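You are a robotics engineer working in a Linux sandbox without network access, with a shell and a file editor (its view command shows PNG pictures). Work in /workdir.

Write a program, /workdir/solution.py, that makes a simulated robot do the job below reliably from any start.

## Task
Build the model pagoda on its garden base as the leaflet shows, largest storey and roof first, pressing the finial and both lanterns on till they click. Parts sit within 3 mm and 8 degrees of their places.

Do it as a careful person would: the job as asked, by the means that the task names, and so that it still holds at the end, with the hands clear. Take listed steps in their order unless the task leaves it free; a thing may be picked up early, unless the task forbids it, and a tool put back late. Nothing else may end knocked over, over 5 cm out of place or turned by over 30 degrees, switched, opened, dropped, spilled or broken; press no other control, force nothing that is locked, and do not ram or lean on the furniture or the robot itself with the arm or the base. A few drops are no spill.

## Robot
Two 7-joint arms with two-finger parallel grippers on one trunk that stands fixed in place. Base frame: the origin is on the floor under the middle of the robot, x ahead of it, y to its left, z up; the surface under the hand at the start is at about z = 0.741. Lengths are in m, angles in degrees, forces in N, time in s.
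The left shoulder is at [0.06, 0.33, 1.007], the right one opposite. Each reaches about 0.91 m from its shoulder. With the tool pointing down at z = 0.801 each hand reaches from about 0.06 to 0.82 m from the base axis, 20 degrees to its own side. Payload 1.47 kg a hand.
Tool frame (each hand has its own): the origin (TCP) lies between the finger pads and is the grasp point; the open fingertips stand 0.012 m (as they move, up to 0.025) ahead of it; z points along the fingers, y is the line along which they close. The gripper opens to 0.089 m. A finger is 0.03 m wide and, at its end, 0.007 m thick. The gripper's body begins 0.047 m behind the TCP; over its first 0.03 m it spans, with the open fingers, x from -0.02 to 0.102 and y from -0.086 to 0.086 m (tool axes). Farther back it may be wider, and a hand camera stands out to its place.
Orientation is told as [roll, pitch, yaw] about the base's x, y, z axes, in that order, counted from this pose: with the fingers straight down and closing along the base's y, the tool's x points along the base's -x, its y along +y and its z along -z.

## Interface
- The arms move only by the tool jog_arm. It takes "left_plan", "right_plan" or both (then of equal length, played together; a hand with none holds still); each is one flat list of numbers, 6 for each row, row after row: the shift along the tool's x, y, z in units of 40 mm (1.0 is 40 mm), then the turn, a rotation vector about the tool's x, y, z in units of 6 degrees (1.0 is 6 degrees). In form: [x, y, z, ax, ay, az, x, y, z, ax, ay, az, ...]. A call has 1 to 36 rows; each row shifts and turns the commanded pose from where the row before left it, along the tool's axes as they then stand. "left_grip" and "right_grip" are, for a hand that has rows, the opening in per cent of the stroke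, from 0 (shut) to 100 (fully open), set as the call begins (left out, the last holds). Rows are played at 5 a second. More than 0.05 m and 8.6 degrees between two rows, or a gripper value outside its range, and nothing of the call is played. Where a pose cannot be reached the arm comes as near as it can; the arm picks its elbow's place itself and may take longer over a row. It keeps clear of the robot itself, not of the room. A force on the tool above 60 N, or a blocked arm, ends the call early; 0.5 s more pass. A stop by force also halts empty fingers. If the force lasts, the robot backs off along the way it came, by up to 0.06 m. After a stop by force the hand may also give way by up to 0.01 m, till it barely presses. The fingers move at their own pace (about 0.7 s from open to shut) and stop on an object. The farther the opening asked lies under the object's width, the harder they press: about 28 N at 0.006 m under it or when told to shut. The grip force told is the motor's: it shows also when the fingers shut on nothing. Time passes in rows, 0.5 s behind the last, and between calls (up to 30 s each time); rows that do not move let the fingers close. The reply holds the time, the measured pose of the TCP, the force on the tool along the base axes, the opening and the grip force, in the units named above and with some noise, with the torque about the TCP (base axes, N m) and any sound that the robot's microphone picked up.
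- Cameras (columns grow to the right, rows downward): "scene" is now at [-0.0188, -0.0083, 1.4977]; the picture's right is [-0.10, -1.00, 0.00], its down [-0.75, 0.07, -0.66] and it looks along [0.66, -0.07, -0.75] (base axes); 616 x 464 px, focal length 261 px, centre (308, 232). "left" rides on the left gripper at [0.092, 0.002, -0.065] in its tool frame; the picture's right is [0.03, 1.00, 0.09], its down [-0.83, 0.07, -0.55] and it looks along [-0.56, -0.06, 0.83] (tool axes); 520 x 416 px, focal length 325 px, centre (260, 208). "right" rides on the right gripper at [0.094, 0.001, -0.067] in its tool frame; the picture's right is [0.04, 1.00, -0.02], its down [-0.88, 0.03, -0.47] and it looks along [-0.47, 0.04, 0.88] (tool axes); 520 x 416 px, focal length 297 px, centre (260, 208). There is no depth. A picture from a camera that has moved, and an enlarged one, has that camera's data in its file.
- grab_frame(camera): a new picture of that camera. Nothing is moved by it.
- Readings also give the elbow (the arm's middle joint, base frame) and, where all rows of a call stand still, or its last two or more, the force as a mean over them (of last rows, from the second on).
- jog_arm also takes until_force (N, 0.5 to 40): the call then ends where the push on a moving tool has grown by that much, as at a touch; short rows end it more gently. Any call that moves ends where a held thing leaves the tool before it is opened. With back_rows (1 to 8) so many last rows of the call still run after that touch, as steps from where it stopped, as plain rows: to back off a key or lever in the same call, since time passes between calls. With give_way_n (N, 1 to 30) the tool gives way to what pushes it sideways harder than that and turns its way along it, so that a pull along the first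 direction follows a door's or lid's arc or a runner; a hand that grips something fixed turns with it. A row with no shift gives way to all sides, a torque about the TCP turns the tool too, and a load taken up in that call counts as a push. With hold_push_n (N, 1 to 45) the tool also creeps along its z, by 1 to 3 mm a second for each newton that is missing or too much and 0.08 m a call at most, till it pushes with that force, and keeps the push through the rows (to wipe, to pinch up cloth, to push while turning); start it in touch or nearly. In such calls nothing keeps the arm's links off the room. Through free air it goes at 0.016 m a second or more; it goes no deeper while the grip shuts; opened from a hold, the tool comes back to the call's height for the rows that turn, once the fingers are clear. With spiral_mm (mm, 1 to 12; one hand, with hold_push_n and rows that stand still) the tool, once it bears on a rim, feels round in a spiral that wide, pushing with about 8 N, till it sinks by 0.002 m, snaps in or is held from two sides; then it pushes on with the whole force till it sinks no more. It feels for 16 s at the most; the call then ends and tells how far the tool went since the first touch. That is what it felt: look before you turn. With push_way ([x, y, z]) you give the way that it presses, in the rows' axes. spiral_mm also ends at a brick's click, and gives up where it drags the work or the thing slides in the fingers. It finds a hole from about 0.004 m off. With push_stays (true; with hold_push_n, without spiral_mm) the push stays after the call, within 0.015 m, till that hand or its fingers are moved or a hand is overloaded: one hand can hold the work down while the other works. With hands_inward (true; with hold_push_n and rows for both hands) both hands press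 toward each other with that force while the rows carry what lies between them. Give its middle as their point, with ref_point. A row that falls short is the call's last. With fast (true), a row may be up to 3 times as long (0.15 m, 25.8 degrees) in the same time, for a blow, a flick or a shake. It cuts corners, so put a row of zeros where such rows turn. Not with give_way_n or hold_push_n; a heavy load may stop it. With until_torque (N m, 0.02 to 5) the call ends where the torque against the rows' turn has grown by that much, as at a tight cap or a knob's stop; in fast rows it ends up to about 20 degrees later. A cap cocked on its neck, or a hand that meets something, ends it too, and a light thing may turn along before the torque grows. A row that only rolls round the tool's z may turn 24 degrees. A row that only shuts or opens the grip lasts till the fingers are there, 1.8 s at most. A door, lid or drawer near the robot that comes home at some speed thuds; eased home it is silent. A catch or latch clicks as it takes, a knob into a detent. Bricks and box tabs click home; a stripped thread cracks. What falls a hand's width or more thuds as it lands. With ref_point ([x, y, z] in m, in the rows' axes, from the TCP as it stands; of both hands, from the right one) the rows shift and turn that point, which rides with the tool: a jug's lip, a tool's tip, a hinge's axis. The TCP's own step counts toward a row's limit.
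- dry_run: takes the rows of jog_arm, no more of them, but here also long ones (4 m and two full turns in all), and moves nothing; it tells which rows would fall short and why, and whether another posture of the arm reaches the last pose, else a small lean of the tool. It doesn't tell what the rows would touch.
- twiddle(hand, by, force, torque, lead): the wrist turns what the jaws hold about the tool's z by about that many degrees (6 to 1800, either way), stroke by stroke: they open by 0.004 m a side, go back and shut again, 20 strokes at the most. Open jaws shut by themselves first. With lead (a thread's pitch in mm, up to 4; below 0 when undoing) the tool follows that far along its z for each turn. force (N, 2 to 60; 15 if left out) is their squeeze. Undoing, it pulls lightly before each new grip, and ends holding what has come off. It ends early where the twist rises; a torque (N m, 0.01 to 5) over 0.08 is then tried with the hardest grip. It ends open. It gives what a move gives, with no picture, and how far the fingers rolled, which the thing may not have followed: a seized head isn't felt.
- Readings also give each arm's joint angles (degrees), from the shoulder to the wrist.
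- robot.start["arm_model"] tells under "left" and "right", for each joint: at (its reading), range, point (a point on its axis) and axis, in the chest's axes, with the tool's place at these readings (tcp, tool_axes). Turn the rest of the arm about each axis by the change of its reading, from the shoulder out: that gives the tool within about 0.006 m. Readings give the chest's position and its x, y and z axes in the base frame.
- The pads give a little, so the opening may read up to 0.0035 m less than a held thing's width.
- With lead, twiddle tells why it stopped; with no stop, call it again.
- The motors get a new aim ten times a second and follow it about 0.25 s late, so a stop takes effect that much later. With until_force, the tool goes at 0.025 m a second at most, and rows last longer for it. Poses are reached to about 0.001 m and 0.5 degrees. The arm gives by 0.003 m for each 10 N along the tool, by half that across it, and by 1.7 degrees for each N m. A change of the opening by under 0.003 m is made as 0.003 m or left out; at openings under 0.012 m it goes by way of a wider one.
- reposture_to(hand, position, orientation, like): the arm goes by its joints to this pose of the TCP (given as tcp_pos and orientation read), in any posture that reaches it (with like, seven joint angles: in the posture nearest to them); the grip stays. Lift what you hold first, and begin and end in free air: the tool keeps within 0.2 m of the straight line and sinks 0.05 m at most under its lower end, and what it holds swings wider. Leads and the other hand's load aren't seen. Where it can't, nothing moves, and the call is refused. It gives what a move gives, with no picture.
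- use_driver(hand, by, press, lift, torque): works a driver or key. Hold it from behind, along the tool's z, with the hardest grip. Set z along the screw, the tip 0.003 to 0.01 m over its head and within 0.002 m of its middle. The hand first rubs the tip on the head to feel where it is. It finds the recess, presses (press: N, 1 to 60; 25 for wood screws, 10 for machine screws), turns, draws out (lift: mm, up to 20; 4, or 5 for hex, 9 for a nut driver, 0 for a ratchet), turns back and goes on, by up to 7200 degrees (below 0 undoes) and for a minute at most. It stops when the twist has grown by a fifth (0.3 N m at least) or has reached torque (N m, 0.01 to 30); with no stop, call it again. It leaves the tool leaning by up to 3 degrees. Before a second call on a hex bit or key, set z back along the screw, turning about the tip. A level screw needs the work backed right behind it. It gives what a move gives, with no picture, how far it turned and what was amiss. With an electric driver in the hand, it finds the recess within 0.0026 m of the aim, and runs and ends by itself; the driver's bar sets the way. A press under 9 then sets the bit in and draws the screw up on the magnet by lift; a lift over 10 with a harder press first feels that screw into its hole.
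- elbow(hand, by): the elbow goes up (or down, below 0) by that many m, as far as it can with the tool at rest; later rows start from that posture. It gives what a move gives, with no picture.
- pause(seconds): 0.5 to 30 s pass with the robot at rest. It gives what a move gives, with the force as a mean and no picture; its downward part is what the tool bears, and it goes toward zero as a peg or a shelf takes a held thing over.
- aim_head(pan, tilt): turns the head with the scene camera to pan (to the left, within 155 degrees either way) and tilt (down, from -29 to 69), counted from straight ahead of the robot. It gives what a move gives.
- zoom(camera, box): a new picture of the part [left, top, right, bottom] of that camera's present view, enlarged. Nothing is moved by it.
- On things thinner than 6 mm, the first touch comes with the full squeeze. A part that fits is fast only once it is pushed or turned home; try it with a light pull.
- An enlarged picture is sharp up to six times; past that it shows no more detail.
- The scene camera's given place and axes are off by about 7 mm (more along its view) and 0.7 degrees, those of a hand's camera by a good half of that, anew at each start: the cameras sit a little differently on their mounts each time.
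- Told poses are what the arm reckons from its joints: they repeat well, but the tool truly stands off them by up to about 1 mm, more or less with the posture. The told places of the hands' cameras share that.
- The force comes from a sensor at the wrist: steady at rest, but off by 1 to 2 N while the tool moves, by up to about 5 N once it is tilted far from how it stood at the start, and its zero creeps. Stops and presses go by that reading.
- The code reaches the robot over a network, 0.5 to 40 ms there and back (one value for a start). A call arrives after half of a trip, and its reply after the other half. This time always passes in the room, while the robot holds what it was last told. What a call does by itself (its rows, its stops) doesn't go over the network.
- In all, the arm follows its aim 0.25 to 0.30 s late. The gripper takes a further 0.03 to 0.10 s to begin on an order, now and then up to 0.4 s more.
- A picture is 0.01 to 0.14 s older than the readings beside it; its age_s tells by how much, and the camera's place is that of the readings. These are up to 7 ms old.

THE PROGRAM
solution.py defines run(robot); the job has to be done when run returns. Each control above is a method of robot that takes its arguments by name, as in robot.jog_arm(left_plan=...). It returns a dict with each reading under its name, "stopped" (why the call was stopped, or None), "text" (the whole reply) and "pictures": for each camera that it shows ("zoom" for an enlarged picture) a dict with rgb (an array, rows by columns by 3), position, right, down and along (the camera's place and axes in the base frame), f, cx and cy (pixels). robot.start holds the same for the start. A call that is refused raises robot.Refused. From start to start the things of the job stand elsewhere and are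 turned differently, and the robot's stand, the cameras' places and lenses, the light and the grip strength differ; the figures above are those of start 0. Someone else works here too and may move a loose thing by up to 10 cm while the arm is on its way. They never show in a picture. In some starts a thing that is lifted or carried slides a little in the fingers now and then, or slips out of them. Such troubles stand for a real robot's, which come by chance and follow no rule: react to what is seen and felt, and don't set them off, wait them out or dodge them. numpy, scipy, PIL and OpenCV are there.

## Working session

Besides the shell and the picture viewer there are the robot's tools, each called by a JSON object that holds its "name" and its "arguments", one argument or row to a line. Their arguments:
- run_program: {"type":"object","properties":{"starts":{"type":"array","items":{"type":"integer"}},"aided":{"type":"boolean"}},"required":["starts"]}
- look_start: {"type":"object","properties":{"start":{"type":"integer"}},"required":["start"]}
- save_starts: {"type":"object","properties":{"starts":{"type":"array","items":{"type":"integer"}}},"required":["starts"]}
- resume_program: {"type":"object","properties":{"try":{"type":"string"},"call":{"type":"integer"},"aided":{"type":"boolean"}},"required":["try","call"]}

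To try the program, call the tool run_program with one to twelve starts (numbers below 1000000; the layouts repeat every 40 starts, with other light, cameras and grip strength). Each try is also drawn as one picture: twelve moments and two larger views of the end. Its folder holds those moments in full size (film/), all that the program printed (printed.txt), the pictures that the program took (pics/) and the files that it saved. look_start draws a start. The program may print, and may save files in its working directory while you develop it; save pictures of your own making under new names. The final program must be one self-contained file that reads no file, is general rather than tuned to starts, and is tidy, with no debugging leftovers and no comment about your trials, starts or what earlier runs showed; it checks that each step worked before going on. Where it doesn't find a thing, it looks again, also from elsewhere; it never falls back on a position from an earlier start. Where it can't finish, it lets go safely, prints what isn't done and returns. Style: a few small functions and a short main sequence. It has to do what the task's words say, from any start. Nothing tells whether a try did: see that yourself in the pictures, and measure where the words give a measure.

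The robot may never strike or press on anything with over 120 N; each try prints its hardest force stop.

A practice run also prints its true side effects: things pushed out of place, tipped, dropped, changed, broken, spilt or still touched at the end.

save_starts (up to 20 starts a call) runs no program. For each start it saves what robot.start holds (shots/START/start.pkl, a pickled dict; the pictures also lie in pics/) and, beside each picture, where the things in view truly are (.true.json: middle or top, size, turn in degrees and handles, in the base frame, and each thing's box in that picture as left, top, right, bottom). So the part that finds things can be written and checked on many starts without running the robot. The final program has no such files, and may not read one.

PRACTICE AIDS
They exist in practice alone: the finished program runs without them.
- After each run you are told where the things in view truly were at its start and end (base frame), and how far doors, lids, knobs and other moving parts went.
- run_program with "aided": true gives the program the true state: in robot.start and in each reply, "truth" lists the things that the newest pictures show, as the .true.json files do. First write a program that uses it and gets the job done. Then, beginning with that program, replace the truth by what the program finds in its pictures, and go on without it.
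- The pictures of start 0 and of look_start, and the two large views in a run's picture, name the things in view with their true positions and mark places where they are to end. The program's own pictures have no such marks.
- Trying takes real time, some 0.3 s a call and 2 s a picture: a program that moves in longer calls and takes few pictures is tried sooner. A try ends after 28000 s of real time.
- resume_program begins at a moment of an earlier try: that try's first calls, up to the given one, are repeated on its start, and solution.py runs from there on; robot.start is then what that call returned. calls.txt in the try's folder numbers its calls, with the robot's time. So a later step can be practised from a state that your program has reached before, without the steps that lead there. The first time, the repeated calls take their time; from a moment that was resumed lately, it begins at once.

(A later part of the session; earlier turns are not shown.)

```bash
cd /workdir && cat src/c_vision.py src/c_vmatch.py src/d_kinematics.py
```

```text
# ---------------------------------------------------------------- pictures and edge fitting

class View:
    """A picture with its camera's pose, and the faces of whatever may hide things in it."""

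    def __init__(self, rgb, pose, f, centre, white, covers):
        self.rgb, self.pose, self.f, self.centre, self.white, self.covers = rgb, pose, f, centre, white, covers
        self.size = np.array(rgb.shape[1::-1])

    def tones(self):
        return cv2.GaussianBlur(np.sqrt(self.rgb.astype(np.float32) + 12) * 20, (0, 0), 0.8)

    def project(self, points):
        p = apply(inverse(self.pose), points)
        return self.centre + self.f * p[..., :2] / np.maximum(p[..., 2:], 1e-3)

    def rays(self, pixels):
        d = (np.asarray(pixels, float) - self.centre) / self.f
        return np.concatenate([d, np.ones_like(d[..., :1])], -1) @ self.pose[:3, :3].T

    def on_level(self, pixels, height):
        d = self.rays(pixels)
        return self.pose[:3, 3] + d * (height - self.pose[2, 3]) / np.minimum(d[..., 2:], -1e-3)

    def inside(self, pixels, margin=3):
        return ((pixels >= margin) & (pixels <= self.size - 1 - margin)).all(-1)

    def pixel_size(self, point):
        return np.maximum(apply(inverse(self.pose), point)[..., 2], 0.02) / self.f

    def crop(self, point, pixel_size, half):
        """The part of the view round a point, with pixels of the given size there."""
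        factor, middle = self.pixel_size(point) / pixel_size, self.project(point)
        side = int(round((2 * half + 1) / factor))
        factor = (2 * half + 1) / side
        rgb = cv2.resize(cv2.getRectSubPix(self.rgb, (side, side), tuple(middle)), (2 * half + 1,) * 2,
                         interpolation=cv2.INTER_AREA if factor < 1 else cv2.INTER_CUBIC)
        return View(rgb, self.pose, self.f * factor, half + (self.centre - middle) * factor, self.white, self.covers)


def sample(image, pixels):
    flat = np.asarray(pixels, np.float32).reshape(len(pixels), -1, 2)
    values = cv2.remap(image, flat, None, cv2.INTER_LINEAR, borderMode=cv2.BORDER_REPLICATE)
    return values.reshape(np.shape(pixels)[:-1] + image.shape[2:])


def first_hit(quads, rays):
    """Depth and index of the nearest quadrilateral that each ray meets from its front (camera frame, z = 1)."""
    depth, index = np.full(len(rays), np.inf), np.full(len(rays), -1)
    normals = np.cross(quads[:, 2] - quads[:, 0], quads[:, 3] - quads[:, 1])
    offsets = (normals * quads.mean(1)).sum(1)
    flat = quads[..., :2] / np.maximum(quads[..., 2:], 1e-3)
    near = np.flatnonzero((offsets < 0) & (quads[..., 2].max(1) > 0.01)
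                          & (flat.max(1) >= rays[:, :2].min(0, initial=9)).all(1)
                          & (flat.min(1) <= rays[:, :2].max(0, initial=-9)).all(1))
    if len(near):
        walls = np.cross(quads[near], np.roll(quads[near], -1, 1))
        within = np.logical_and.reduce([rays @ walls[:, k].T <= 1e-15 for k in range(4)])
        ray, face = np.nonzero(within)
        face = near[face]
        hits = offsets[face] / np.minimum((normals[face] * rays[ray]).sum(1), -1e-15)
        order = np.argsort(-hits)
        depth[ray[order]], index[ray[order]] = hits[order], face[order]
    return depth, index


def seen_from(view, points, quads, slack):
    """Which of the points (base frame) no quadrilateral hides."""
    to_camera = inverse(view.pose)
    p = apply(to_camera, points)
    return first_hit(apply(to_camera, quads), p / np.maximum(p[:, 2:], 1e-3))[0] > p[:, 2] - slack


def outline(view, thing, covers=(), count=400):
    """Points on the edges that the view shows of a thing, and the edges' directions, in the thing's frame."""
    mesh, points = thing.mesh, thing.points()
    eye = apply(inverse(thing.pose), view.pose[:3, 3])
    a, b = ((mesh.normals * (eye - mesh.points[mesh.faces[:, 0]])).sum(1) > 0)[mesh.sides.T]
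    edges = mesh.edges[(a != b) | ((mesh.sharp | mesh.border) & a)]
    ends = view.project(points)[edges]
    run = np.r_[0, np.cumsum(np.minimum(np.linalg.norm(ends[:, 1] - ends[:, 0], axis=1), 2000) + 1e-9)]
    spacing = max(2.0, run[-1] / count / 10)
    stops = np.arange(0.7, run[-1], spacing)
    k = np.searchsorted(run, stops) - 1
    begin, end = mesh.points[edges[k].T]
    spots = begin + (end - begin) * ((stops - run[k]) / (run[k + 1] - run[k]))[:, None]
    placed = apply(thing.pose, spots)
    pixels = view.project(placed)
    keep = view.inside(pixels)
    strides = np.linalg.norm(pixels - np.roll(pixels, 1, 0), axis=1).clip(0, spacing) * keep
    keep &= np.diff(np.cumsum(strides) // max(1.9, strides.sum() / count), prepend=0) > 0
    for quads, slack in ((points[mesh.faces], 0.4 * MM), (covers, 1.0 * MM)):
        if len(quads):
            keep[keep] = seen_from(view, placed[keep], quads, slack)
    return spots[keep], unit(end - begin)[keep]


def across(view, pose, points, tangents):
    """Pixels of edge points, and the directions across the edges in the picture."""
    pixels = view.project(apply(pose, points))
    along = unit(view.project(apply(pose, points + tangents * 1e-4)) - pixels)
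    return pixels, along[:, ::-1] * (1, -1)


def edge_offsets(view, pixels, normals, reach):
    """How far along each normal an edge lies that agrees with the others (pixels), and how clear it is (0 to 1)."""
    steps = np.arange(-int(reach) - 3, int(reach) + 4)
    sideways = normals[:, ::-1] * (1, -1)
    grid = (pixels[:, None, None] + steps[:, None, None] * normals[:, None, None]
            + np.array([-3, -1.5, 0, 1.5, 3])[:, None] * sideways[:, None, None])
    tones = sample(view.tones, grid)
    slope = np.linalg.norm((tones[:, 2:] - tones[:, :-2]).mean(2), axis=2) / 2
    skew = np.linalg.norm(tones[:, 1:-1, 3] - tones[:, 1:-1, 1], axis=2) / 3
    before, here, after = slope[:, :-2], slope[:, 1:-1], slope[:, 2:]
    clear = here ** 2 / (here ** 2 + 9 + 6 * skew[:, 1:-1] ** 2) * ((here >= before) & (here > after))
    places = steps[2:-2] + np.clip(0.5 * (after - before) / np.maximum(2 * here - before - after, 1e-6), -1, 1)
    rows, shifts = np.arange(len(pixels)), ball(reach, max(1, reach / 10))[:, :2]
    votes = cv2.GaussianBlur(clear, (5, 1), 1)[rows, np.round(shifts @ normals.T).astype(int) - steps[2]].sum(1)
    common = normals @ shifts[(votes * np.exp(-0.15 * (shifts ** 2).sum(1) / reach ** 2)).argmax()]
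    best = (clear * here ** 0.4 / (1 + ((places - common[:, None]) / (1 + 0.3 * reach)) ** 2) ** 2).argmax(1)
    return places[rows, best], clear[rows, best]


class Sighting:
    """The picture's edges that lie nearest to a thing's outline."""

    def __init__(self, view, thing, others, reach):
        self.view, self.thing = view, thing
        self.points, tangents = outline(view, thing, covers_of(view, thing, others))
        pixels, self.normals = across(view, thing.pose, self.points, tangents)
        self.sizes = view.pixel_size(apply(thing.pose, self.points))
        self.reach, offsets, self.clear = 2.0, np.zeros(0), np.zeros(0)
        if len(pixels):
            self.reach = max(2.0, reach / np.median(self.sizes))
            offsets, self.clear = edge_offsets(view, pixels, self.normals, self.reach)
        self.found = pixels + self.normals * offsets[:, None]
        self.weights = self.clear / (0.16 + (0.1 * MM / self.sizes) ** 2) * 30 / (30 + len(pixels))

    def misses(self):
        return ((self.view.project(apply(self.thing.pose, self.points)) - self.found) * self.normals).sum(1)


def covers_of(view, thing, others):
    """The faces, of the robot and of other things, that lie near the line of sight to a thing."""
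    eye, centre = view.pose[:3, 3], thing.centre()
    near = [other.faces() for other in others if other.mesh is not thing.mesh and other.pose is not None
            and np.linalg.norm(np.cross(other.centre() - eye, unit(centre - eye))) < other.radius + thing.radius]
    return np.concatenate([view.covers] + near)


def adjust(arrange, x, spreads, sightings, tolerance=0.3):
    """One robust least-squares step; arrange(x) puts things and cameras in place, x is 0 within its spreads."""
    def misses(values):
        arrange(values)
        return np.concatenate([sighting.misses() for sighting in sightings])

    now, step, eye = misses(x), np.zeros(len(x)), np.eye(len(x))
    slopes = np.array([(misses(x + row * spreads * 1e-3) - now) * 1e3 for row in eye])
    weights = np.concatenate([sighting.weights for sighting in sightings])
    widths = np.concatenate([np.full(len(s.points), s.reach * tolerance) for s in sightings])
    for k in range(6):
        trusted = slopes * weights / (1 + ((now + step @ slopes) / widths / (2 if k < 2 else 1)) ** 2) ** 2
        step = -np.linalg.solve(trusted @ slopes.T + eye, trusted @ now + x / spreads)
    arrange(x + step * spreads)
    return x + step * spreads


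def fit(freedoms, views, others=()):
    """Moves things onto their edges in the views; each has a pivot and six spreads (mm, degrees) about it.
    The views may shift a little too, and are returned so."""
    things, views = [thing for thing, _, _ in freedoms], [copy.copy(view) for view in views if view.tones.size]
    poses, eyes = [thing.pose for thing in things], [view.pose for view in views]
    spreads = np.concatenate([np.r_[np.multiply(s[:3], MM), np.radians(s[3:])] for _, _, s in freedoms]
                             + [np.full(3 * len(views), 0.5 * MM)])

    def arrange(x):
        for (thing, pivot, _), pose, motion in zip(freedoms, poses, x[:6 * len(things)].reshape(-1, 6)):
            thing.pose = pivot @ twist(motion) @ inverse(pivot) @ pose
        for view, eye, offset in zip(views, eyes, x[6 * len(things):].reshape(-1, 3)):
            view.pose = frame(offset) @ eye

    x = np.zeros(len(spreads))
    for reach in (3, 3, 2, 1.5, 1, 0.7, 0.5):
        x = adjust(arrange, x, spreads, [Sighting(view, thing, [*things, *others], reach * MM)
                                         for view in views for thing in things])
    return views
# ---------------------------------------------------------------- recognising things

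# Colours against the plinth's grey: log red/green, log blue/green, log brightness, then the spread of each.
PALETTE = {
    "orange": (0.7, -0.2, -0.42, 0.15, 0.3, 0.5), "red": (0.7, -0.1, -0.55, 0.17, 0.25, 0.5),
    "gold": (0.24, -1.0, -0.55, 0.16, 0.36, 0.65), "wood": (0.26, -0.4, -0.15, 0.1, 0.16, 0.45),
    "stone": (0, -0.01, -0.25, 0.07, 0.07, 0.5), "slate": (-0.03, 0.05, -0.75, 0.07, 0.07, 0.3),
    "gravel": (0.03, -0.07, 0.12, 0.1, 0.1, 0.4), "white": (0.07, -0.1, -0.45, 0.14, 0.1, 0.5)}
WAYS = 8


def greenish(rgb):
    return (rgb[..., 1] > 1.15 * rgb[..., 0] + 5) & (rgb[..., 1] > 0.9 * rgb[..., 2])


def hues(view, rgb):
    red, green, blue = np.moveaxis(np.log(rgb / view.white + 0.05).astype(np.float32), -1, 0)
    return np.stack([red - green, blue - green, (red + green) / 2], -1)


def likeness(view, rgb, colours):
    """How well each pixel suits each of the colours (0 to 1)."""
    palette = np.float32([PALETTE[colour] for colour in colours])
    return 1 / (1 + ((((hues(view, rgb)[..., None, :] - palette[:, :3]) / palette[:, 3:]) ** 2).sum(-1) / 5) ** 2)


def edge_strengths(image):
    """Per pixel: how clear an edge runs there in each direction (0 to 1)."""
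    dx, dy = (np.atleast_3d(cv2.Sobel(image, -1, k, 1 - k, scale=1 / 8)) for k in (1, 0))
    xx, xy, yy = ((a * b).sum(2, keepdims=True) for a, b in ((dx, dx), (dx, dy), (dy, dy)))
    cos, sin = (f(np.arange(WAYS, dtype=np.float32) * np.pi / WAYS) for f in (np.cos, np.sin))
    slope = xx * cos ** 2 + 2 * xy * cos * sin + yy * sin ** 2
    return slope / (slope + 14 + 10 * (xx + yy - slope))


def evidence(view, colours, main):
    """Per pixel: edges, of the picture or of its patches of the main colour; then the likeness to each colour."""
    tints = likeness(view, view.rgb, colours)
    patches = cv2.morphologyEx(tints[..., colours.index(main)], cv2.MORPH_CLOSE, np.ones((5, 5)))
    edges = np.maximum(edge_strengths(view.tones), edge_strengths(cv2.GaussianBlur(patches ** 2 * 45, (0, 0), 1.0)))
    return np.concatenate([edges, tints], 2)


def template(view, thing, covers, colours):
    """Where in the view's evidence to look up the thing: its edges (kinds 0 to 3, by direction), its colours (4),
    and its main colour round about it (5)."""
    pixels, normals = across(view, thing.pose, *outline(view, thing, covers, 150))
    ways = np.round(np.arctan2(normals[:, 1], normals[:, 0]) / np.pi * WAYS) % WAYS
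    corners = view.project(thing.points())
    grid = np.stack(np.meshgrid(*np.linspace(corners.min(0) - 4, corners.max(0) + 4, 12).T), -1).reshape(-1, 2)
    grid = grid[view.inside(grid)]
    faces = first_hit(apply(inverse(view.pose), np.concatenate([thing.faces(), covers])),
                      np.c_[(grid - view.centre) / view.f, np.ones(len(grid))])[1]
    names = np.r_[thing.mesh.colours, ["any"] * len(covers) + [thing.shape.colour]][faces]
    spots = np.c_[grid, WAYS + np.searchsorted(colours, names), 4 + (faces < 0)]
    return np.r_[np.c_[pixels, ways, ways // 2], spots[names != "any"]]


def match(thing, views, poses, offsets, pixel_size, others=()):
    """Of these poses, each shifted by any of the offsets, the one that the views bear out best, with its score."""
    centre, colours = apply(poses[0], thing.middle), sorted(set(thing.mesh.colours) - {"any"})
    half = int(1.5 * (thing.radius + np.linalg.norm(offsets, axis=1).max()) / pixel_size) + 8
    strides = np.array([1, 2 * half + 1]) * (WAYS + len(colours))
    sums, counts = np.zeros((len(poses), 6, len(offsets))), np.zeros((len(poses), 6, 1))
    for view in views:
        if view.inside(view.project(apply(poses[0], thing.mesh.points))).mean() > 0.15:
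            crop = view.crop(centre, pixel_size, half)
            table = evidence(crop, colours, thing.shape.colour).ravel()
            covers = covers_of(crop, thing.at(poses[0]), others)
            moves, back = np.unique(np.round(crop.project(centre + offsets) - half) @ strides, return_inverse=True)
            for k, pose in enumerate(poses):
                spots = template(crop, thing.at(pose), covers, colours)
                spots = spots[view.inside((spots[:, :2] - crop.centre) * view.f / crop.f + view.centre)]
                places = (np.round(spots[:, :2]) @ strides + spots[:, 2])[:, None] + moves
                kinds = np.float32(spots[:, 3] == np.arange(6)[:, None])
                sums[k] += (kinds @ table.take(places.astype(int), mode="clip"))[:, back]
                counts[k] += kinds.sum(1, keepdims=True)
    shares, weights = (sums + 0.6) / (counts + 4), np.sqrt(counts[:, :4] + 4)
    edges = np.exp((np.log(shares[:, :4]) * weights).sum(1) / weights.sum(1))
    scores = edges * np.sqrt(shares[:, 4] * (1 - 0.95 * shares[:, 5] ** 2))
    k, j = np.unravel_index(scores.argmax(), scores.shape)
    MARK(edges[k, j], shares[k, 4, j], shares[k, 5, j])
    return scores[k, j], frame(offsets[j]) @ poses[k]


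def certainty(thing, views, others=()):
    return match(thing, views, [thing.pose], np.zeros((1, 3)), min(0.65 * MM, thing.radius / 30), others)[0]


def ball(radius, step, rise=0.0):
    """Offsets on a grid, out to the radius sideways and to the rise up and down."""
    flat, tall = (np.arange(-int(r / step), int(r / step) + 1) * step for r in (radius, rise))
    grid = np.stack(np.meshgrid(flat, flat, tall), -1).reshape(-1, 3)
    return grid[np.hypot(*grid.T[:2]) <= radius * 1.01]


def about(thing, motion):
    """The thing's pose after a turn about its centre, in the base frame's axes."""
    return frame(thing.centre()) @ motion @ frame(-thing.centre()) @ thing.pose
# ---------------------------------------------------------------- arm kinematics

def attitude(heading, tilt=0.0):
    """Tool axes with the camera's side toward the heading and the fingers leaning that way from straight down."""
    return turn("z", heading) @ turn("y", -tilt) @ turn("x", 180)


class Kinematics:
    """Forward and inverse kinematics of one arm, for many postures at a time (degrees)."""

    def __init__(self, model, chest):
        self.axes = unit(np.array(model["axis"]) @ chest[:3, :3].T)
        self.points = apply(chest, model["point"])
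        self.tool = chest @ frame(model["tcp"], Rotation.from_matrix(np.array(model["tool_axes"]).T).as_matrix())
        self.points, self.axes, self.tool = (v[0] for v in self.chain(-np.array([model["at"]])))
        self.sense = np.sign(self.axes[0, 2])
        self.low = np.maximum(np.array(model["range"])[:, 0] + 6, [-110, -70, -75, 38, -100, -86, -180])
        self.high = np.minimum(np.array(model["range"])[:, 1] - 6, [110, 110, 75, 168, 100, 125, 180])

    def chain(self, joints):
        """Places and axes of the joints, and the tool's pose."""
        pose, points, axes = np.tile(np.eye(4), (len(joints), 1, 1)), [], []
        for axis, point, angles in zip(self.axes, self.points, np.radians(joints).T):
            points.append(pose[:, :3, :3] @ point + pose[:, :3, 3])
            axes.append(pose[:, :3, :3] @ axis)
            step = np.tile(np.eye(4), (len(joints), 1, 1))
            step[:, :3, :3] = Rotation.from_rotvec(angles[:, None] * axis).as_matrix()
            step[:, :3, 3] = point - step[:, :3, :3] @ point
            pose = pose @ step
        return np.stack(points, 1), np.stack(axes, 1), pose @ self.tool

    def easy_posture(self, poses):
        """A posture with the elbow up and the wrist untwisted that roughly suits each pose."""
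        reach = poses[:, :3, 3] - 0.25 * poses[:, :3, 2] - self.points[0]
        outward = np.degrees(np.arctan2(reach[:, 1], reach[:, 0]))
        heading = np.degrees(np.arctan2(poses[:, 0, 1], -poses[:, 1, 1]))
        lean = np.degrees(np.arctan2((poses[:, :2, 2] * unit(reach[:, :2])).sum(1), -poses[:, 2, 2]))
        joints = np.tile([0.0, 25, 0, 90, 0, 65, 0], (len(poses), 1))
        joints[:, 0], joints[:, 6] = self.sense * outward, self.sense * wrap(outward - heading)
        joints[:, 5] -= lean
        return joints

    def solve(self, poses, seeds=None):
        """Postures that reach the poses, and whether each does."""
        poses = np.array(poses)
        wished = self.easy_posture(poses) if seeds is None else np.array(np.broadcast_to(seeds, (len(poses), 7)))
        joints, stiffness = np.clip(wished, self.low, self.high), np.array([0.5, 0, 1, 0, 0.6, 0, 0])
        for pull in [3e-3] * 10 + [3e-4] * 6 + [0] * 8:
            points, axes, tool = self.chain(joints)
            turns = Rotation.from_matrix(poses[:, :3, :3] @ tool[:, :3, :3].transpose(0, 2, 1)).as_rotvec()
            miss = np.c_[poses[:, :3, 3] - tool[:, :3, 3], 0.3 * turns]
            jacobian = np.concatenate([np.cross(axes, tool[:, None, :3, 3] - points), 0.3 * axes], 2)
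            normal = jacobian @ jacobian.transpose(0, 2, 1) + np.diag(pull * stiffness + pull / 3 + 2e-5)
            drive = jacobian @ miss[..., None] + (pull * stiffness * np.radians(wished - joints))[..., None]
            step = np.degrees(np.linalg.solve(normal, drive)[..., 0])
            joints = np.clip(joints + step / np.maximum(1, np.abs(step).max(1, keepdims=True) / 25),
                             self.low, self.high)
        return joints, np.linalg.norm(miss, axis=1) < 0.5 * MM

    def link_boxes(self, joints):
        """Boxes round the upper arm, the elbow and the forearm, and the tool's pose."""
        points, axes, tool = self.chain(joints)
        axes, boxes = axes * np.sign(self.axes.sum(1))[:, None], []
        for at, along, hinge, size in ((2, 2, 3, box(65, 80, (-330, 0))), (3, 4, 3, box((-130, 65), 105, 70)),
                                       (5, 4, 5, box(50, 70, (-342, 45)))):
            pose = np.tile(np.eye(4), (len(tool), 1, 1))
            pose[:, :3] = np.stack([np.cross(axes[:, hinge], axes[:, along]), axes[:, hinge], axes[:, along],
                                    points[:, at]], 2)
            boxes.append(pose @ size)
        return np.stack(boxes, 1), tool

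    def strain(self, joints):
        """How awkward postures are: near a joint's limit, or with the wrist twisted."""
        room = np.minimum(joints - self.low, self.high - joints)
        return 0.6 * np.exp(-room / 8).sum(1) + (joints[:, 4] / 130) ** 2 + (joints[:, 6] / 230) ** 2


def fingertips(width):
    """How far the fingertips stand ahead of the TCP at this opening."""
    return np.sqrt(0.055 ** 2 - (width / 2 - 0.009) ** 2) - 0.03004


def hand_boxes(width):
    """The fingers, gripper, camera and wrist in the tool frame."""
    y, tip = width / 2 / MM, fingertips(width) / MM
    finger = [(15.5, y, y + 7.2, tip - 41, tip), (8.5, y + 7, y + 13.5, tip - 41, tip - 6),
              (15, y + 1, y + 19, tip - 54, tip - 39), (12, y + 13, y + 34, -48, tip - 48),
              (13, y + 28, min(88, y + 50), -75, tip - 57)]
    body = [box(24, 54, (-75, -45)), box(33, 55, (-115, -72)), box(46, 52, (-295, -112)),
            box((-62, -30), 24, (-124, -79)), box((72, 115), 19, (-104, -61)), box((30, 80), 9, (-132, -86))]
    return np.array([box(x, (side * a, side * b), (c, d)) for x, a, b, c, d in finger for side in (-1, 1)] + body)
```

```bash
cd /workdir && cat src/f_setup.py src/g_survey.py src/h_look.py
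```

```text
# ---------------------------------------------------------------- finding the work and truing the cameras

DESK_HEIGHT = 0.748
MAT_MIDDLE = -40.5


def plan_view(view, pose, x, y, step):
    """The view's colours on a grid in the x-y plane of a pose, with the grid's points."""
    grid = np.stack(np.meshgrid(np.arange(*x, step), np.arange(*y, step), [0.0], indexing="ij"), -1)[:, :, 0]
    points = apply(pose, grid)
    pixels = view.project(points)
    return sample(cv2.blur(view.rgb, (3, 3)), pixels) * view.inside(pixels)[..., None], points


def mat_guess(view):
    """The greenest oblong of the mat's size at desk height, and the share of it that is green."""
    best = (0.0, None)
    for yaw in range(-20, 21):
        level = shift(0.55, 0, DESK_HEIGHT) @ turn("z", yaw)
        rgb, points = plan_view(view, level, (-0.4, 0.45), (-0.8, 0.8), 5 * MM)
        share = cv2.blur(cv2.blur(np.float32(greenish(rgb)), (163, 45)), (9, 5))
        if share.max() > best[0]:
            best = (share.max(), frame(points.reshape(-1, 3)[share.argmax()], level[:3, :3]))
    return best


def balance(camera, view, base):
    """Notes how the plinth's grey compares with the mat's green, as the camera's measure of colour."""
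    spots = [(x, y, 24.8) for x in (-20, -15, -10, 10, 15, 20) for y in range(-20, 21, 5)]
    grey = np.median(sample(view.rgb, view.project(apply(base.pose, np.array(spots) * base.mm))), 0)
    camera.grey_by_green = grey / camera.green


def spot_base(base, view, reach, yaws):
    """Where one view shows the garden base near its present pose, and how surely."""
    sight, results = base.centre() - view.pose[:3, 3], []
    for farther in np.arange(-0.12, 0.13, 0.02):
        poses = [frame(sight * farther) @ about(base, turn("z", yaw)) for yaw in yaws]
        results.append(match(base, [view], poses, ball(reach, 1.5 * MM), 1.5 * MM))
    best = []
    for _, pose in sorted(results, key=first)[-3:]:
        found = base.at(pose)
        fit([(found, pose, (10, 10, 10, 0.5, 0.5, 3))], [view])
        best.append((certainty(found, [view]), found.pose))
    return max(best, key=first)


def find_base(rig):
    """The garden base as the head camera sees it."""
    base = Thing("garden base", garden_base())
    for pan in (0, 25, -25):
        rig.call("aim_head", pan=pan, tilt=49)
        whole = rig.head.whole()
        share, mat = mat_guess(whole)
        if share > 0.3:
            base.pose = mat @ shift(-MAT_MIDDLE * MM)
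            view = rig.head.close_up(whole, base.centre(), 0.17)
            score, pose = spot_base(base, view, 0.06, range(-6, 7, 2))
            if score > 0.25:
                balance(rig.head, view, base.at(pose))
                base.pose = frame(view.on_level(view.project(pose[:3, 3]), DESK_HEIGHT)) @ turn("z", bearing(pose[:3, 0]))
                return base, (rig.head, view, pose)
    raise Trouble("the garden base is not to be seen")


def views_of_base(arm, base):
    """Close-ups of the base from five unlike attitudes, each with the pose at which it shows the base."""
    centre, looks, used = base.centre(), [], [arm.pose]
    poses = [arm.looking_at(centre, attitude(arm.outward(centre) + heading, tilt) @ turn("z", roll), distance)
             for distance in (0.21, 0.25, 0.29) for heading in (0, -40, 40) for tilt in (0, 20, 40, 60)
             for roll in (0, -40, 40, -80, 80)]
    poses = arm.within_reach(poses)
    while poses and len(looks) < 5 and len(used) < 8:
        used.append(max(poses, key=lambda pose: round(min(apart(pose, old)[1] for old in used))))
        arm.travel(used[-1])
        view = arm.camera.close_up(arm.camera.whole(), centre, 0.09)
        score, pose = spot_base(base, view, 0.04, (-2, 0, 2))
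        DBG('base', arm.hand, used[-1], arm.reading("joint angles"), score, pose)
        if score > 0.25:
            base = base.at(pose)
            balance(arm.camera, view, base)
            looks.append((arm.camera, view, pose))
    if len(looks) < 4:
        raise Trouble(f"the {arm.hand} camera does not see the garden base well")
    return looks


def calibrate(base, looks):
    """Finds how the cameras truly sit, together with the base's pose and the kit's scale."""
    cameras = list(dict.fromkeys(camera for camera, _, _ in looks))
    eyes, start = [view.pose for _, view, _ in looks], level(looks[-1][2])
    spreads = np.r_[0.05, [0.03] * 3, 0.001, 0.001, 0.05, ([0.005] * 3 + [0.01] * 3) * len(cameras),
                    ([0.0005] * 3 + [0.001] * 3) * len(looks)]

    def arrange(x):
        base.pose = start @ twist(x[1:7])
        for k, camera in enumerate(cameras):
            camera.correction = twist(x[7 + 6 * k:])
        for (camera, view, _), eye, offset in zip(looks, eyes, x[-6 * len(looks):].reshape(-1, 6)):
            view.pose = eye @ camera.correction @ twist(offset)
            view.pose[:3, 3] = base.pose[:3, 3] + (view.pose[:3, 3] - base.pose[:3, 3]) / (1 + x[0])

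    x, sightings = np.zeros(len(spreads)), []
    for _, view, pose in looks:
        base.pose = pose
        sightings.append(Sighting(view, base, (), 0.7 * MM))
    for tolerance in (100, 10, 1):
        x = adjust(arrange, x, spreads, sightings, tolerance)
    for reach in (2.0, 1.5, 1.0, 0.7, 0.5):
        sightings = [Sighting(view, base, (), reach * MM) for _, view, _ in looks]
        x = adjust(arrange, x, spreads, sightings)
    DBG('calib', 1 + x[0], base.pose, x[7:25] * 1000, np.abs(x[25:].reshape(-1, 6)).max(0) * 1000, [s.clear.mean() for s in sightings], [np.median(np.abs(s.misses())) for s in sightings])
    if min(sighting.clear.mean() for sighting in sightings) < 0.3:
        raise Trouble("the cameras do not agree on the garden base")
    return 1 + x[0]


def furnish(rig, pose, scale):
    """Notes the garden base, what stands round it, and its parts, whose places are not known yet."""
    rig.base = Thing("garden base", garden_base(), scale, pose)
    rig.mat = Thing("mat", cutting_mat(), scale, pose @ shift(MAT_MIDDLE * scale * MM))
    rig.holder = Thing("holder", holder(), scale, pose @ shift(36.3 * scale * MM, -387.8 * scale * MM))
    rig.parts = [Thing(name, shape, scale) for name, shape in kit().items()]
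    rig.things = [Thing("desk", surroundings(), 1.0, pose), rig.mat, rig.holder, rig.base, *rig.parts]


def get_ready(rig):
    """Raises both hands, finds the garden base and trues the cameras on it."""
    for arm in rig.arms:
        arm.slide(shift(z=max(0, arm.home[2, 3] - arm.pose[2, 3])) @ arm.pose, 30 * MM)
    for arm in rig.arms:
        arm.reposture(arm.home, arm.home_posture)
    base, *looks = find_base(rig)
    furnish(rig, base.pose, 1.0)
    for arm in rig.arms:
        looks += views_of_base(arm, base)
        arm.travel(arm.home)
    scale = calibrate(base, looks)
    furnish(rig, base.pose, scale)
# ---------------------------------------------------------------- finding the parts

FAINT, SURE = 0.26, 0.42      # scores of a match


def on_mat(mat, points, margin=5 * MM):
    return (np.abs(apply(inverse(mat.pose), points))[..., :2] < mat.mesh.high[:2] - margin).all(-1)


def hint(rig, part, views, tried):
    """The spot over which the part's colour stands out most, leaving out what is known or was tried."""
    total, seen, step = 0, 0, 2 * MM
    for view in map(copy.copy, views):
        view.rgb = view.rgb.copy()
        for thing in rig.standing():
            cv2.fillConvexPoly(view.rgb, cv2.convexHull(np.int32(view.project(thing.points()).clip(-9999, 9999))), 0)
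        rgb, points = plan_view(view, rig.base.pose @ shift(z=4 * MM), (-0.205, 0.1), (-0.64, 0.64), step)
        shown, tints = rgb.any(2), hues(view, rgb)[..., :2]
        desk = np.median(np.r_[tints[5:22][shown[5:22]], [(0.25, -0.27)]], 0)
        unlike_desk = 1 - np.exp(-((tints - desk) ** 2).sum(2) / 0.2 ** 2)
        total, seen = total + likeness(view, rgb, [part.shape.colour])[..., 0] * unlike_desk * shown, seen + shown
    spread = 0.3 * min(part.radius, 0.05) / step
    near, along = (cv2.GaussianBlur(total / (seen + 0.5), (0, 0), k * spread, sigmaY=spread) for k in (1, 5))
    contrast = near - 0.9 * along
    for spot in tried:
        contrast[np.linalg.norm((points - spot)[..., :2], axis=2) < 0.8 * part.radius] = 0
    return points.reshape(-1, 3)[contrast.argmax()] - UP * 4 * MM


def resting(part, spot, yaw, lean):
    """The pose of a part that rests with its centre over a spot."""
    pose = turn("z", yaw) @ turn("y", lean) @ frame(-part.middle)
    return frame(spot - UP * apply(pose, part.mesh.points)[:, 2].min()) @ pose


def settle(rig, part, views, spreads=(3, 3, 3, 6, 6, 6), without=(), pivot=None):
    """Fits a part to the views and tells how well they bear it out."""
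    others = [thing for thing in rig.things if thing not in without]
    pivot = frame(part.centre()) if pivot is None else pivot
    return certainty(part, fit([(part, pivot, spreads)], views, others), others)


def guess(rig, part, views, spot, without=()):
    """The score and the pose at which the views best show a part resting near a spot."""
    size, shape = min(part.radius / 22, 3 * MM), part.shape
    others, flat = [thing for thing in rig.things if thing not in without], ball(0.85 * part.radius, size)
    offsets = np.concatenate([flat] + [flat[~on_mat(rig.mat, spot + flat)] - UP * drop * MM for drop in (3.5, 7)])
    rough, fine = [], []
    for lean in shape.leans:
        span = 360 if lean else 1 if shape.period == ROUND else shape.period
        for yaws in np.array_split(np.arange(0, span, 200 * size / part.radius), max(1, span // 90)):
            rough.append(match(part, views, [resting(part, spot, yaw, lean) for yaw in yaws], offsets, size, others))
    for rival in (part.at(pose) for score, pose in rough if score > 0.8 * max(rough, key=first)[0]):
        spreads = (3, 3, 0.5, 0.2, 0.2, 6) if on_mat(rig.mat, rival.centre()) else (3, 3, 2, 5, 5, 6)
        fine.append((settle(rig, rival, views, spreads, without), rival.pose))
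    return max(fine, key=first)


def guess_upright_pillar(rig, part, views):
    """The score and the pose at which the views best show both edges of the pillar's shaft, standing up."""
    feet = rig.holder.pose[:3, 3] + ball(0.14, 1.5 * MM)
    points, total, count = feet[:, None] + np.linspace(40, 190, 10)[:, None] * UP * part.mm, 0, 4
    for view in views:
        table = cv2.dilate(edge_strengths(view.tones), np.ones((3, 3)))
        run = view.project(points + UP * MM) - view.project(points)
        way = np.round(np.arctan2(run[..., 0], -run[..., 1]) / np.pi * WAYS).astype(int) % WAYS
        aside = unit(np.cross(UP, points - view.pose[:3, 3])) * part.mesh.high[0]
        pixels = np.round(view.project([points + aside, points - aside])).astype(int)
        inside, (u, v) = view.inside(pixels).all(0), np.moveaxis(pixels.clip(0, view.size - 1), -1, 0)
        total, count = total + (np.sqrt(table[v, u, way].prod(0)) * inside).sum(1), count + inside.sum(1)
    foot = feet[(total / count).argmax()]
    found = part.at(frame(foot - UP * 7 * MM * (not on_mat(rig.mat, foot, 0))))
    return settle(rig, found, views, (2, 2, 1, 0.5, 0.5, 1)), found.pose


def allot(finds):
    """Gives each part its likeliest pose, without putting two in one place; tells the scores."""
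    scores = {}
    for score, pose, part in sorted(finds, key=first, reverse=True):
        if part not in scores:
            part.pose = None
            if score > FAINT and all(np.linalg.norm(apply(pose, part.middle) - other.centre())
                                     > 0.35 * (part.radius + other.radius) for other in scores):
                part.pose, scores[part] = pose, score
    return list(scores.values())


def search(rig, parts, views):
    """Looks for these parts in the views, colour by colour."""
    for colour, long in (("slate", 0), ("orange", 0), ("stone", 0), ("gold", 1), ("gold", 0)):
        wanted, tried = [part for part in parts if (part.shape.colour, part.long) == (colour, long)], []
        finds = [(*guess_upright_pillar(rig, part, views), part) for part in wanted if long]
        DBG('  pillar', *finds[0][:2]) if finds else 0
        while sum(score > (FAINT if long else SURE) for score in allot(finds)) < len(wanted) > len(tried) - 6:
            tried.append(hint(rig, wanted[-1], views, tried))
            finds += [(*guess(rig, part, views, tried[-1], wanted), part) for part in wanted]
            DBG('  seek', tried[-1] * 1000, *[(f[2].name, f[1]) for f in [max(finds[-len(wanted):], key=first)]], [f[0] for f in finds[-len(wanted):]])


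def overview(arm, spots):
    """Views from high above spots of this arm's half of the mat."""
    mat, views = arm.rig.mat, []
    arm.other.travel(arm.other.home)
    for x, y in spots:
        spot = apply(mat.pose, (x, y * arm.side, 0))
        poses = [arm.looking_at(spot, attitude(bearing(mat.pose[:3, 0]), tilt), distance, -5)
                 for distance in (0.38, 0.42, 0.46, 0.5) for tilt in (40, 50)]
        for pose in arm.within_reach(poses)[:1]:
            arm.travel(pose)
            arm.grip(OPEN)
            views.append(arm.camera.doubled())
    return views


def survey(rig):
    """Looks for the parts whose place is not known, and again from elsewhere while any is missing."""
    views = []
    for spots in (((0, 0.17), (0, 0.37)), ((-0.08, 0.07), (-0.07, 0.28)), ((0.04, 0.24), (0.02, 0.5))):
        if missing := [part for part in rig.parts if part.pose is None]:
            views += [view for arm in rig.arms for view in overview(arm, spots)]
            search(rig, missing, views)
            SNAP('survey', views[-4:], rig.parts, rig)
            DBG('survey', [part.name for part in missing], 'missing', [part.name for part in missing if part.pose is None])
# ---------------------------------------------------------------- looking closely

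def vantage(arm, points, subjects, across=(), keep_off=()):
    """Takes the hand to where its camera sees the points clearly: from above, or across other lines of sight."""
    centre = (points.min(0) + points.max(0)) / 2
    poses = [arm.looking_at(centre, attitude(arm.outward(centre) + heading, tilt) @ turn("z", roll), distance, -8)
             for distance in (0.17, 0.23, 0.3) for heading in range(-60, 61, 30) for tilt in range(0, 101, 20)
             for roll in (0, -60, 60)]
    screens = box_faces(np.concatenate([arm.other.boxes()] + [thing.pose @ thing.boxes for thing in arm.rig.standing()
                                                              if thing not in subjects]))

    def worth(pose):
        eye = pose @ arm.mount
        sight, seen = centre - eye[:3, 3], apply(inverse(eye), points[::1 + len(points) // 60])
        clear = first_hit(apply(inverse(eye), screens), seen / seen[:, 2:])[0] > seen[:, 2] - 8 * MM
        slant = min([min(np.sin(np.radians(angle(sight, line))), 0.94) for line in across] or [-unit(sight)[2] ** 3])
        return (clear.mean() + 0.02) * slant / (np.linalg.norm(sight) + 0.15 + 0.0004 * apart(pose, arm.pose)[1])

    for pose in sorted(arm.within_reach(poses, keep_off), key=worth, reverse=True)[:3]:
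        with contextlib.suppress(Trouble):
            return arm.travel(pose)
    raise Trouble(f"the {arm.hand} camera cannot get a view of the {subjects[0].name}")


def share_in_view(rig, thing, view):
    points = thing.points()
    return (view.inside(view.project(points)) & seen_from(view, points, covers_of(view, thing, rig.things), 5 * MM)).mean()


def check_neighbours(rig, part, views):
    """Forgets the place of any loose part near this one that the views should show there but do not."""
    for other in rig.loose():
        if other is not part and np.linalg.norm((other.centre() - part.centre())[:2]) < 0.17:
            showing = [view for view in views if share_in_view(rig, other, view) > 0.8]
            if showing and (score := settle(rig, other.at(other.pose), showing, (2, 2, 1, 1, 1, 4))) < 0.8 * FAINT:
                DBG('gone', other.name, score)
                SNAP('gone', showing, [other], rig)
                other.pose = None


def track(rig, part, views, pivot, spreads):
    """Fits a part that may have slid or swung a little about a pivot's y; tells how well the views bear it out."""
    size, sway = min(part.radius / 25, 1.2 * MM), min(4, 0.25 / part.radius)
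    poses = [pivot @ turn("y", k * sway) @ inverse(pivot) @ part.pose for k in sorted(range(-5, 6), key=abs)]
    offsets = ball(12 * size, size, spreads[1] * MM)[:, (0, 2, 1)] @ pivot[:3, :3].T
    rival = part.at(match(part, views, poses, offsets, size, rig.things)[1])
    scores = [settle(rig, thing, views, spreads, pivot=pivot) for thing in (part, rival)]
    if scores[1] > scores[0] + 0.04:
        DBG('  jumped', scores)
        part.pose = rival.pose
    return max(scores)


def inspect(rig, part):
    """Finds just how a loose part lies, from two close views."""
    arm = min(rig.arms, key=lambda arm: np.linalg.norm(arm.home[:3, 3] - part.centre()))
    arm.other.travel(arm.other.home)
    wholes, views, (focus, radius), across = [], [], part.handle(), [part.pose[:3, 2]] * int(part.long)
    for _ in range(2):
        vantage(arm, part.points()[np.linalg.norm(part.points() - focus, axis=1) < radius + MM], [part], across)
        wholes.append(arm.camera.whole())
        views.append(arm.camera.close_up(wholes[-1], focus, radius + 15 * MM))
        across.append(focus - views[-1].pose[:3, 3])
    if part.long:
        score = track(rig, part, views + wholes, frame(focus), (2, 2, 3, 1, 1, 1))
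    else:
        rivals = [part, part.at(guess(rig, part, views, np.r_[focus[:2], rig.mat.pose[2, 3]])[1])]
        score, part.pose = max(((settle(rig, rival, views), rival.pose) for rival in rivals), key=first)
    axis = part.pose[:3, 2]
    if part.shape.period == ROUND:
        part.pose = frame(part.pose[:3, 3]) @ turn("z", bearing(axis)) @ turn("y", angle(axis, UP))
    DBG('inspect', part.name, score, part.pose)
    SNAP('inspect', views, [part], rig)
    check_neighbours(rig, part, wholes)
    if score < FAINT:
        part.pose = None
```

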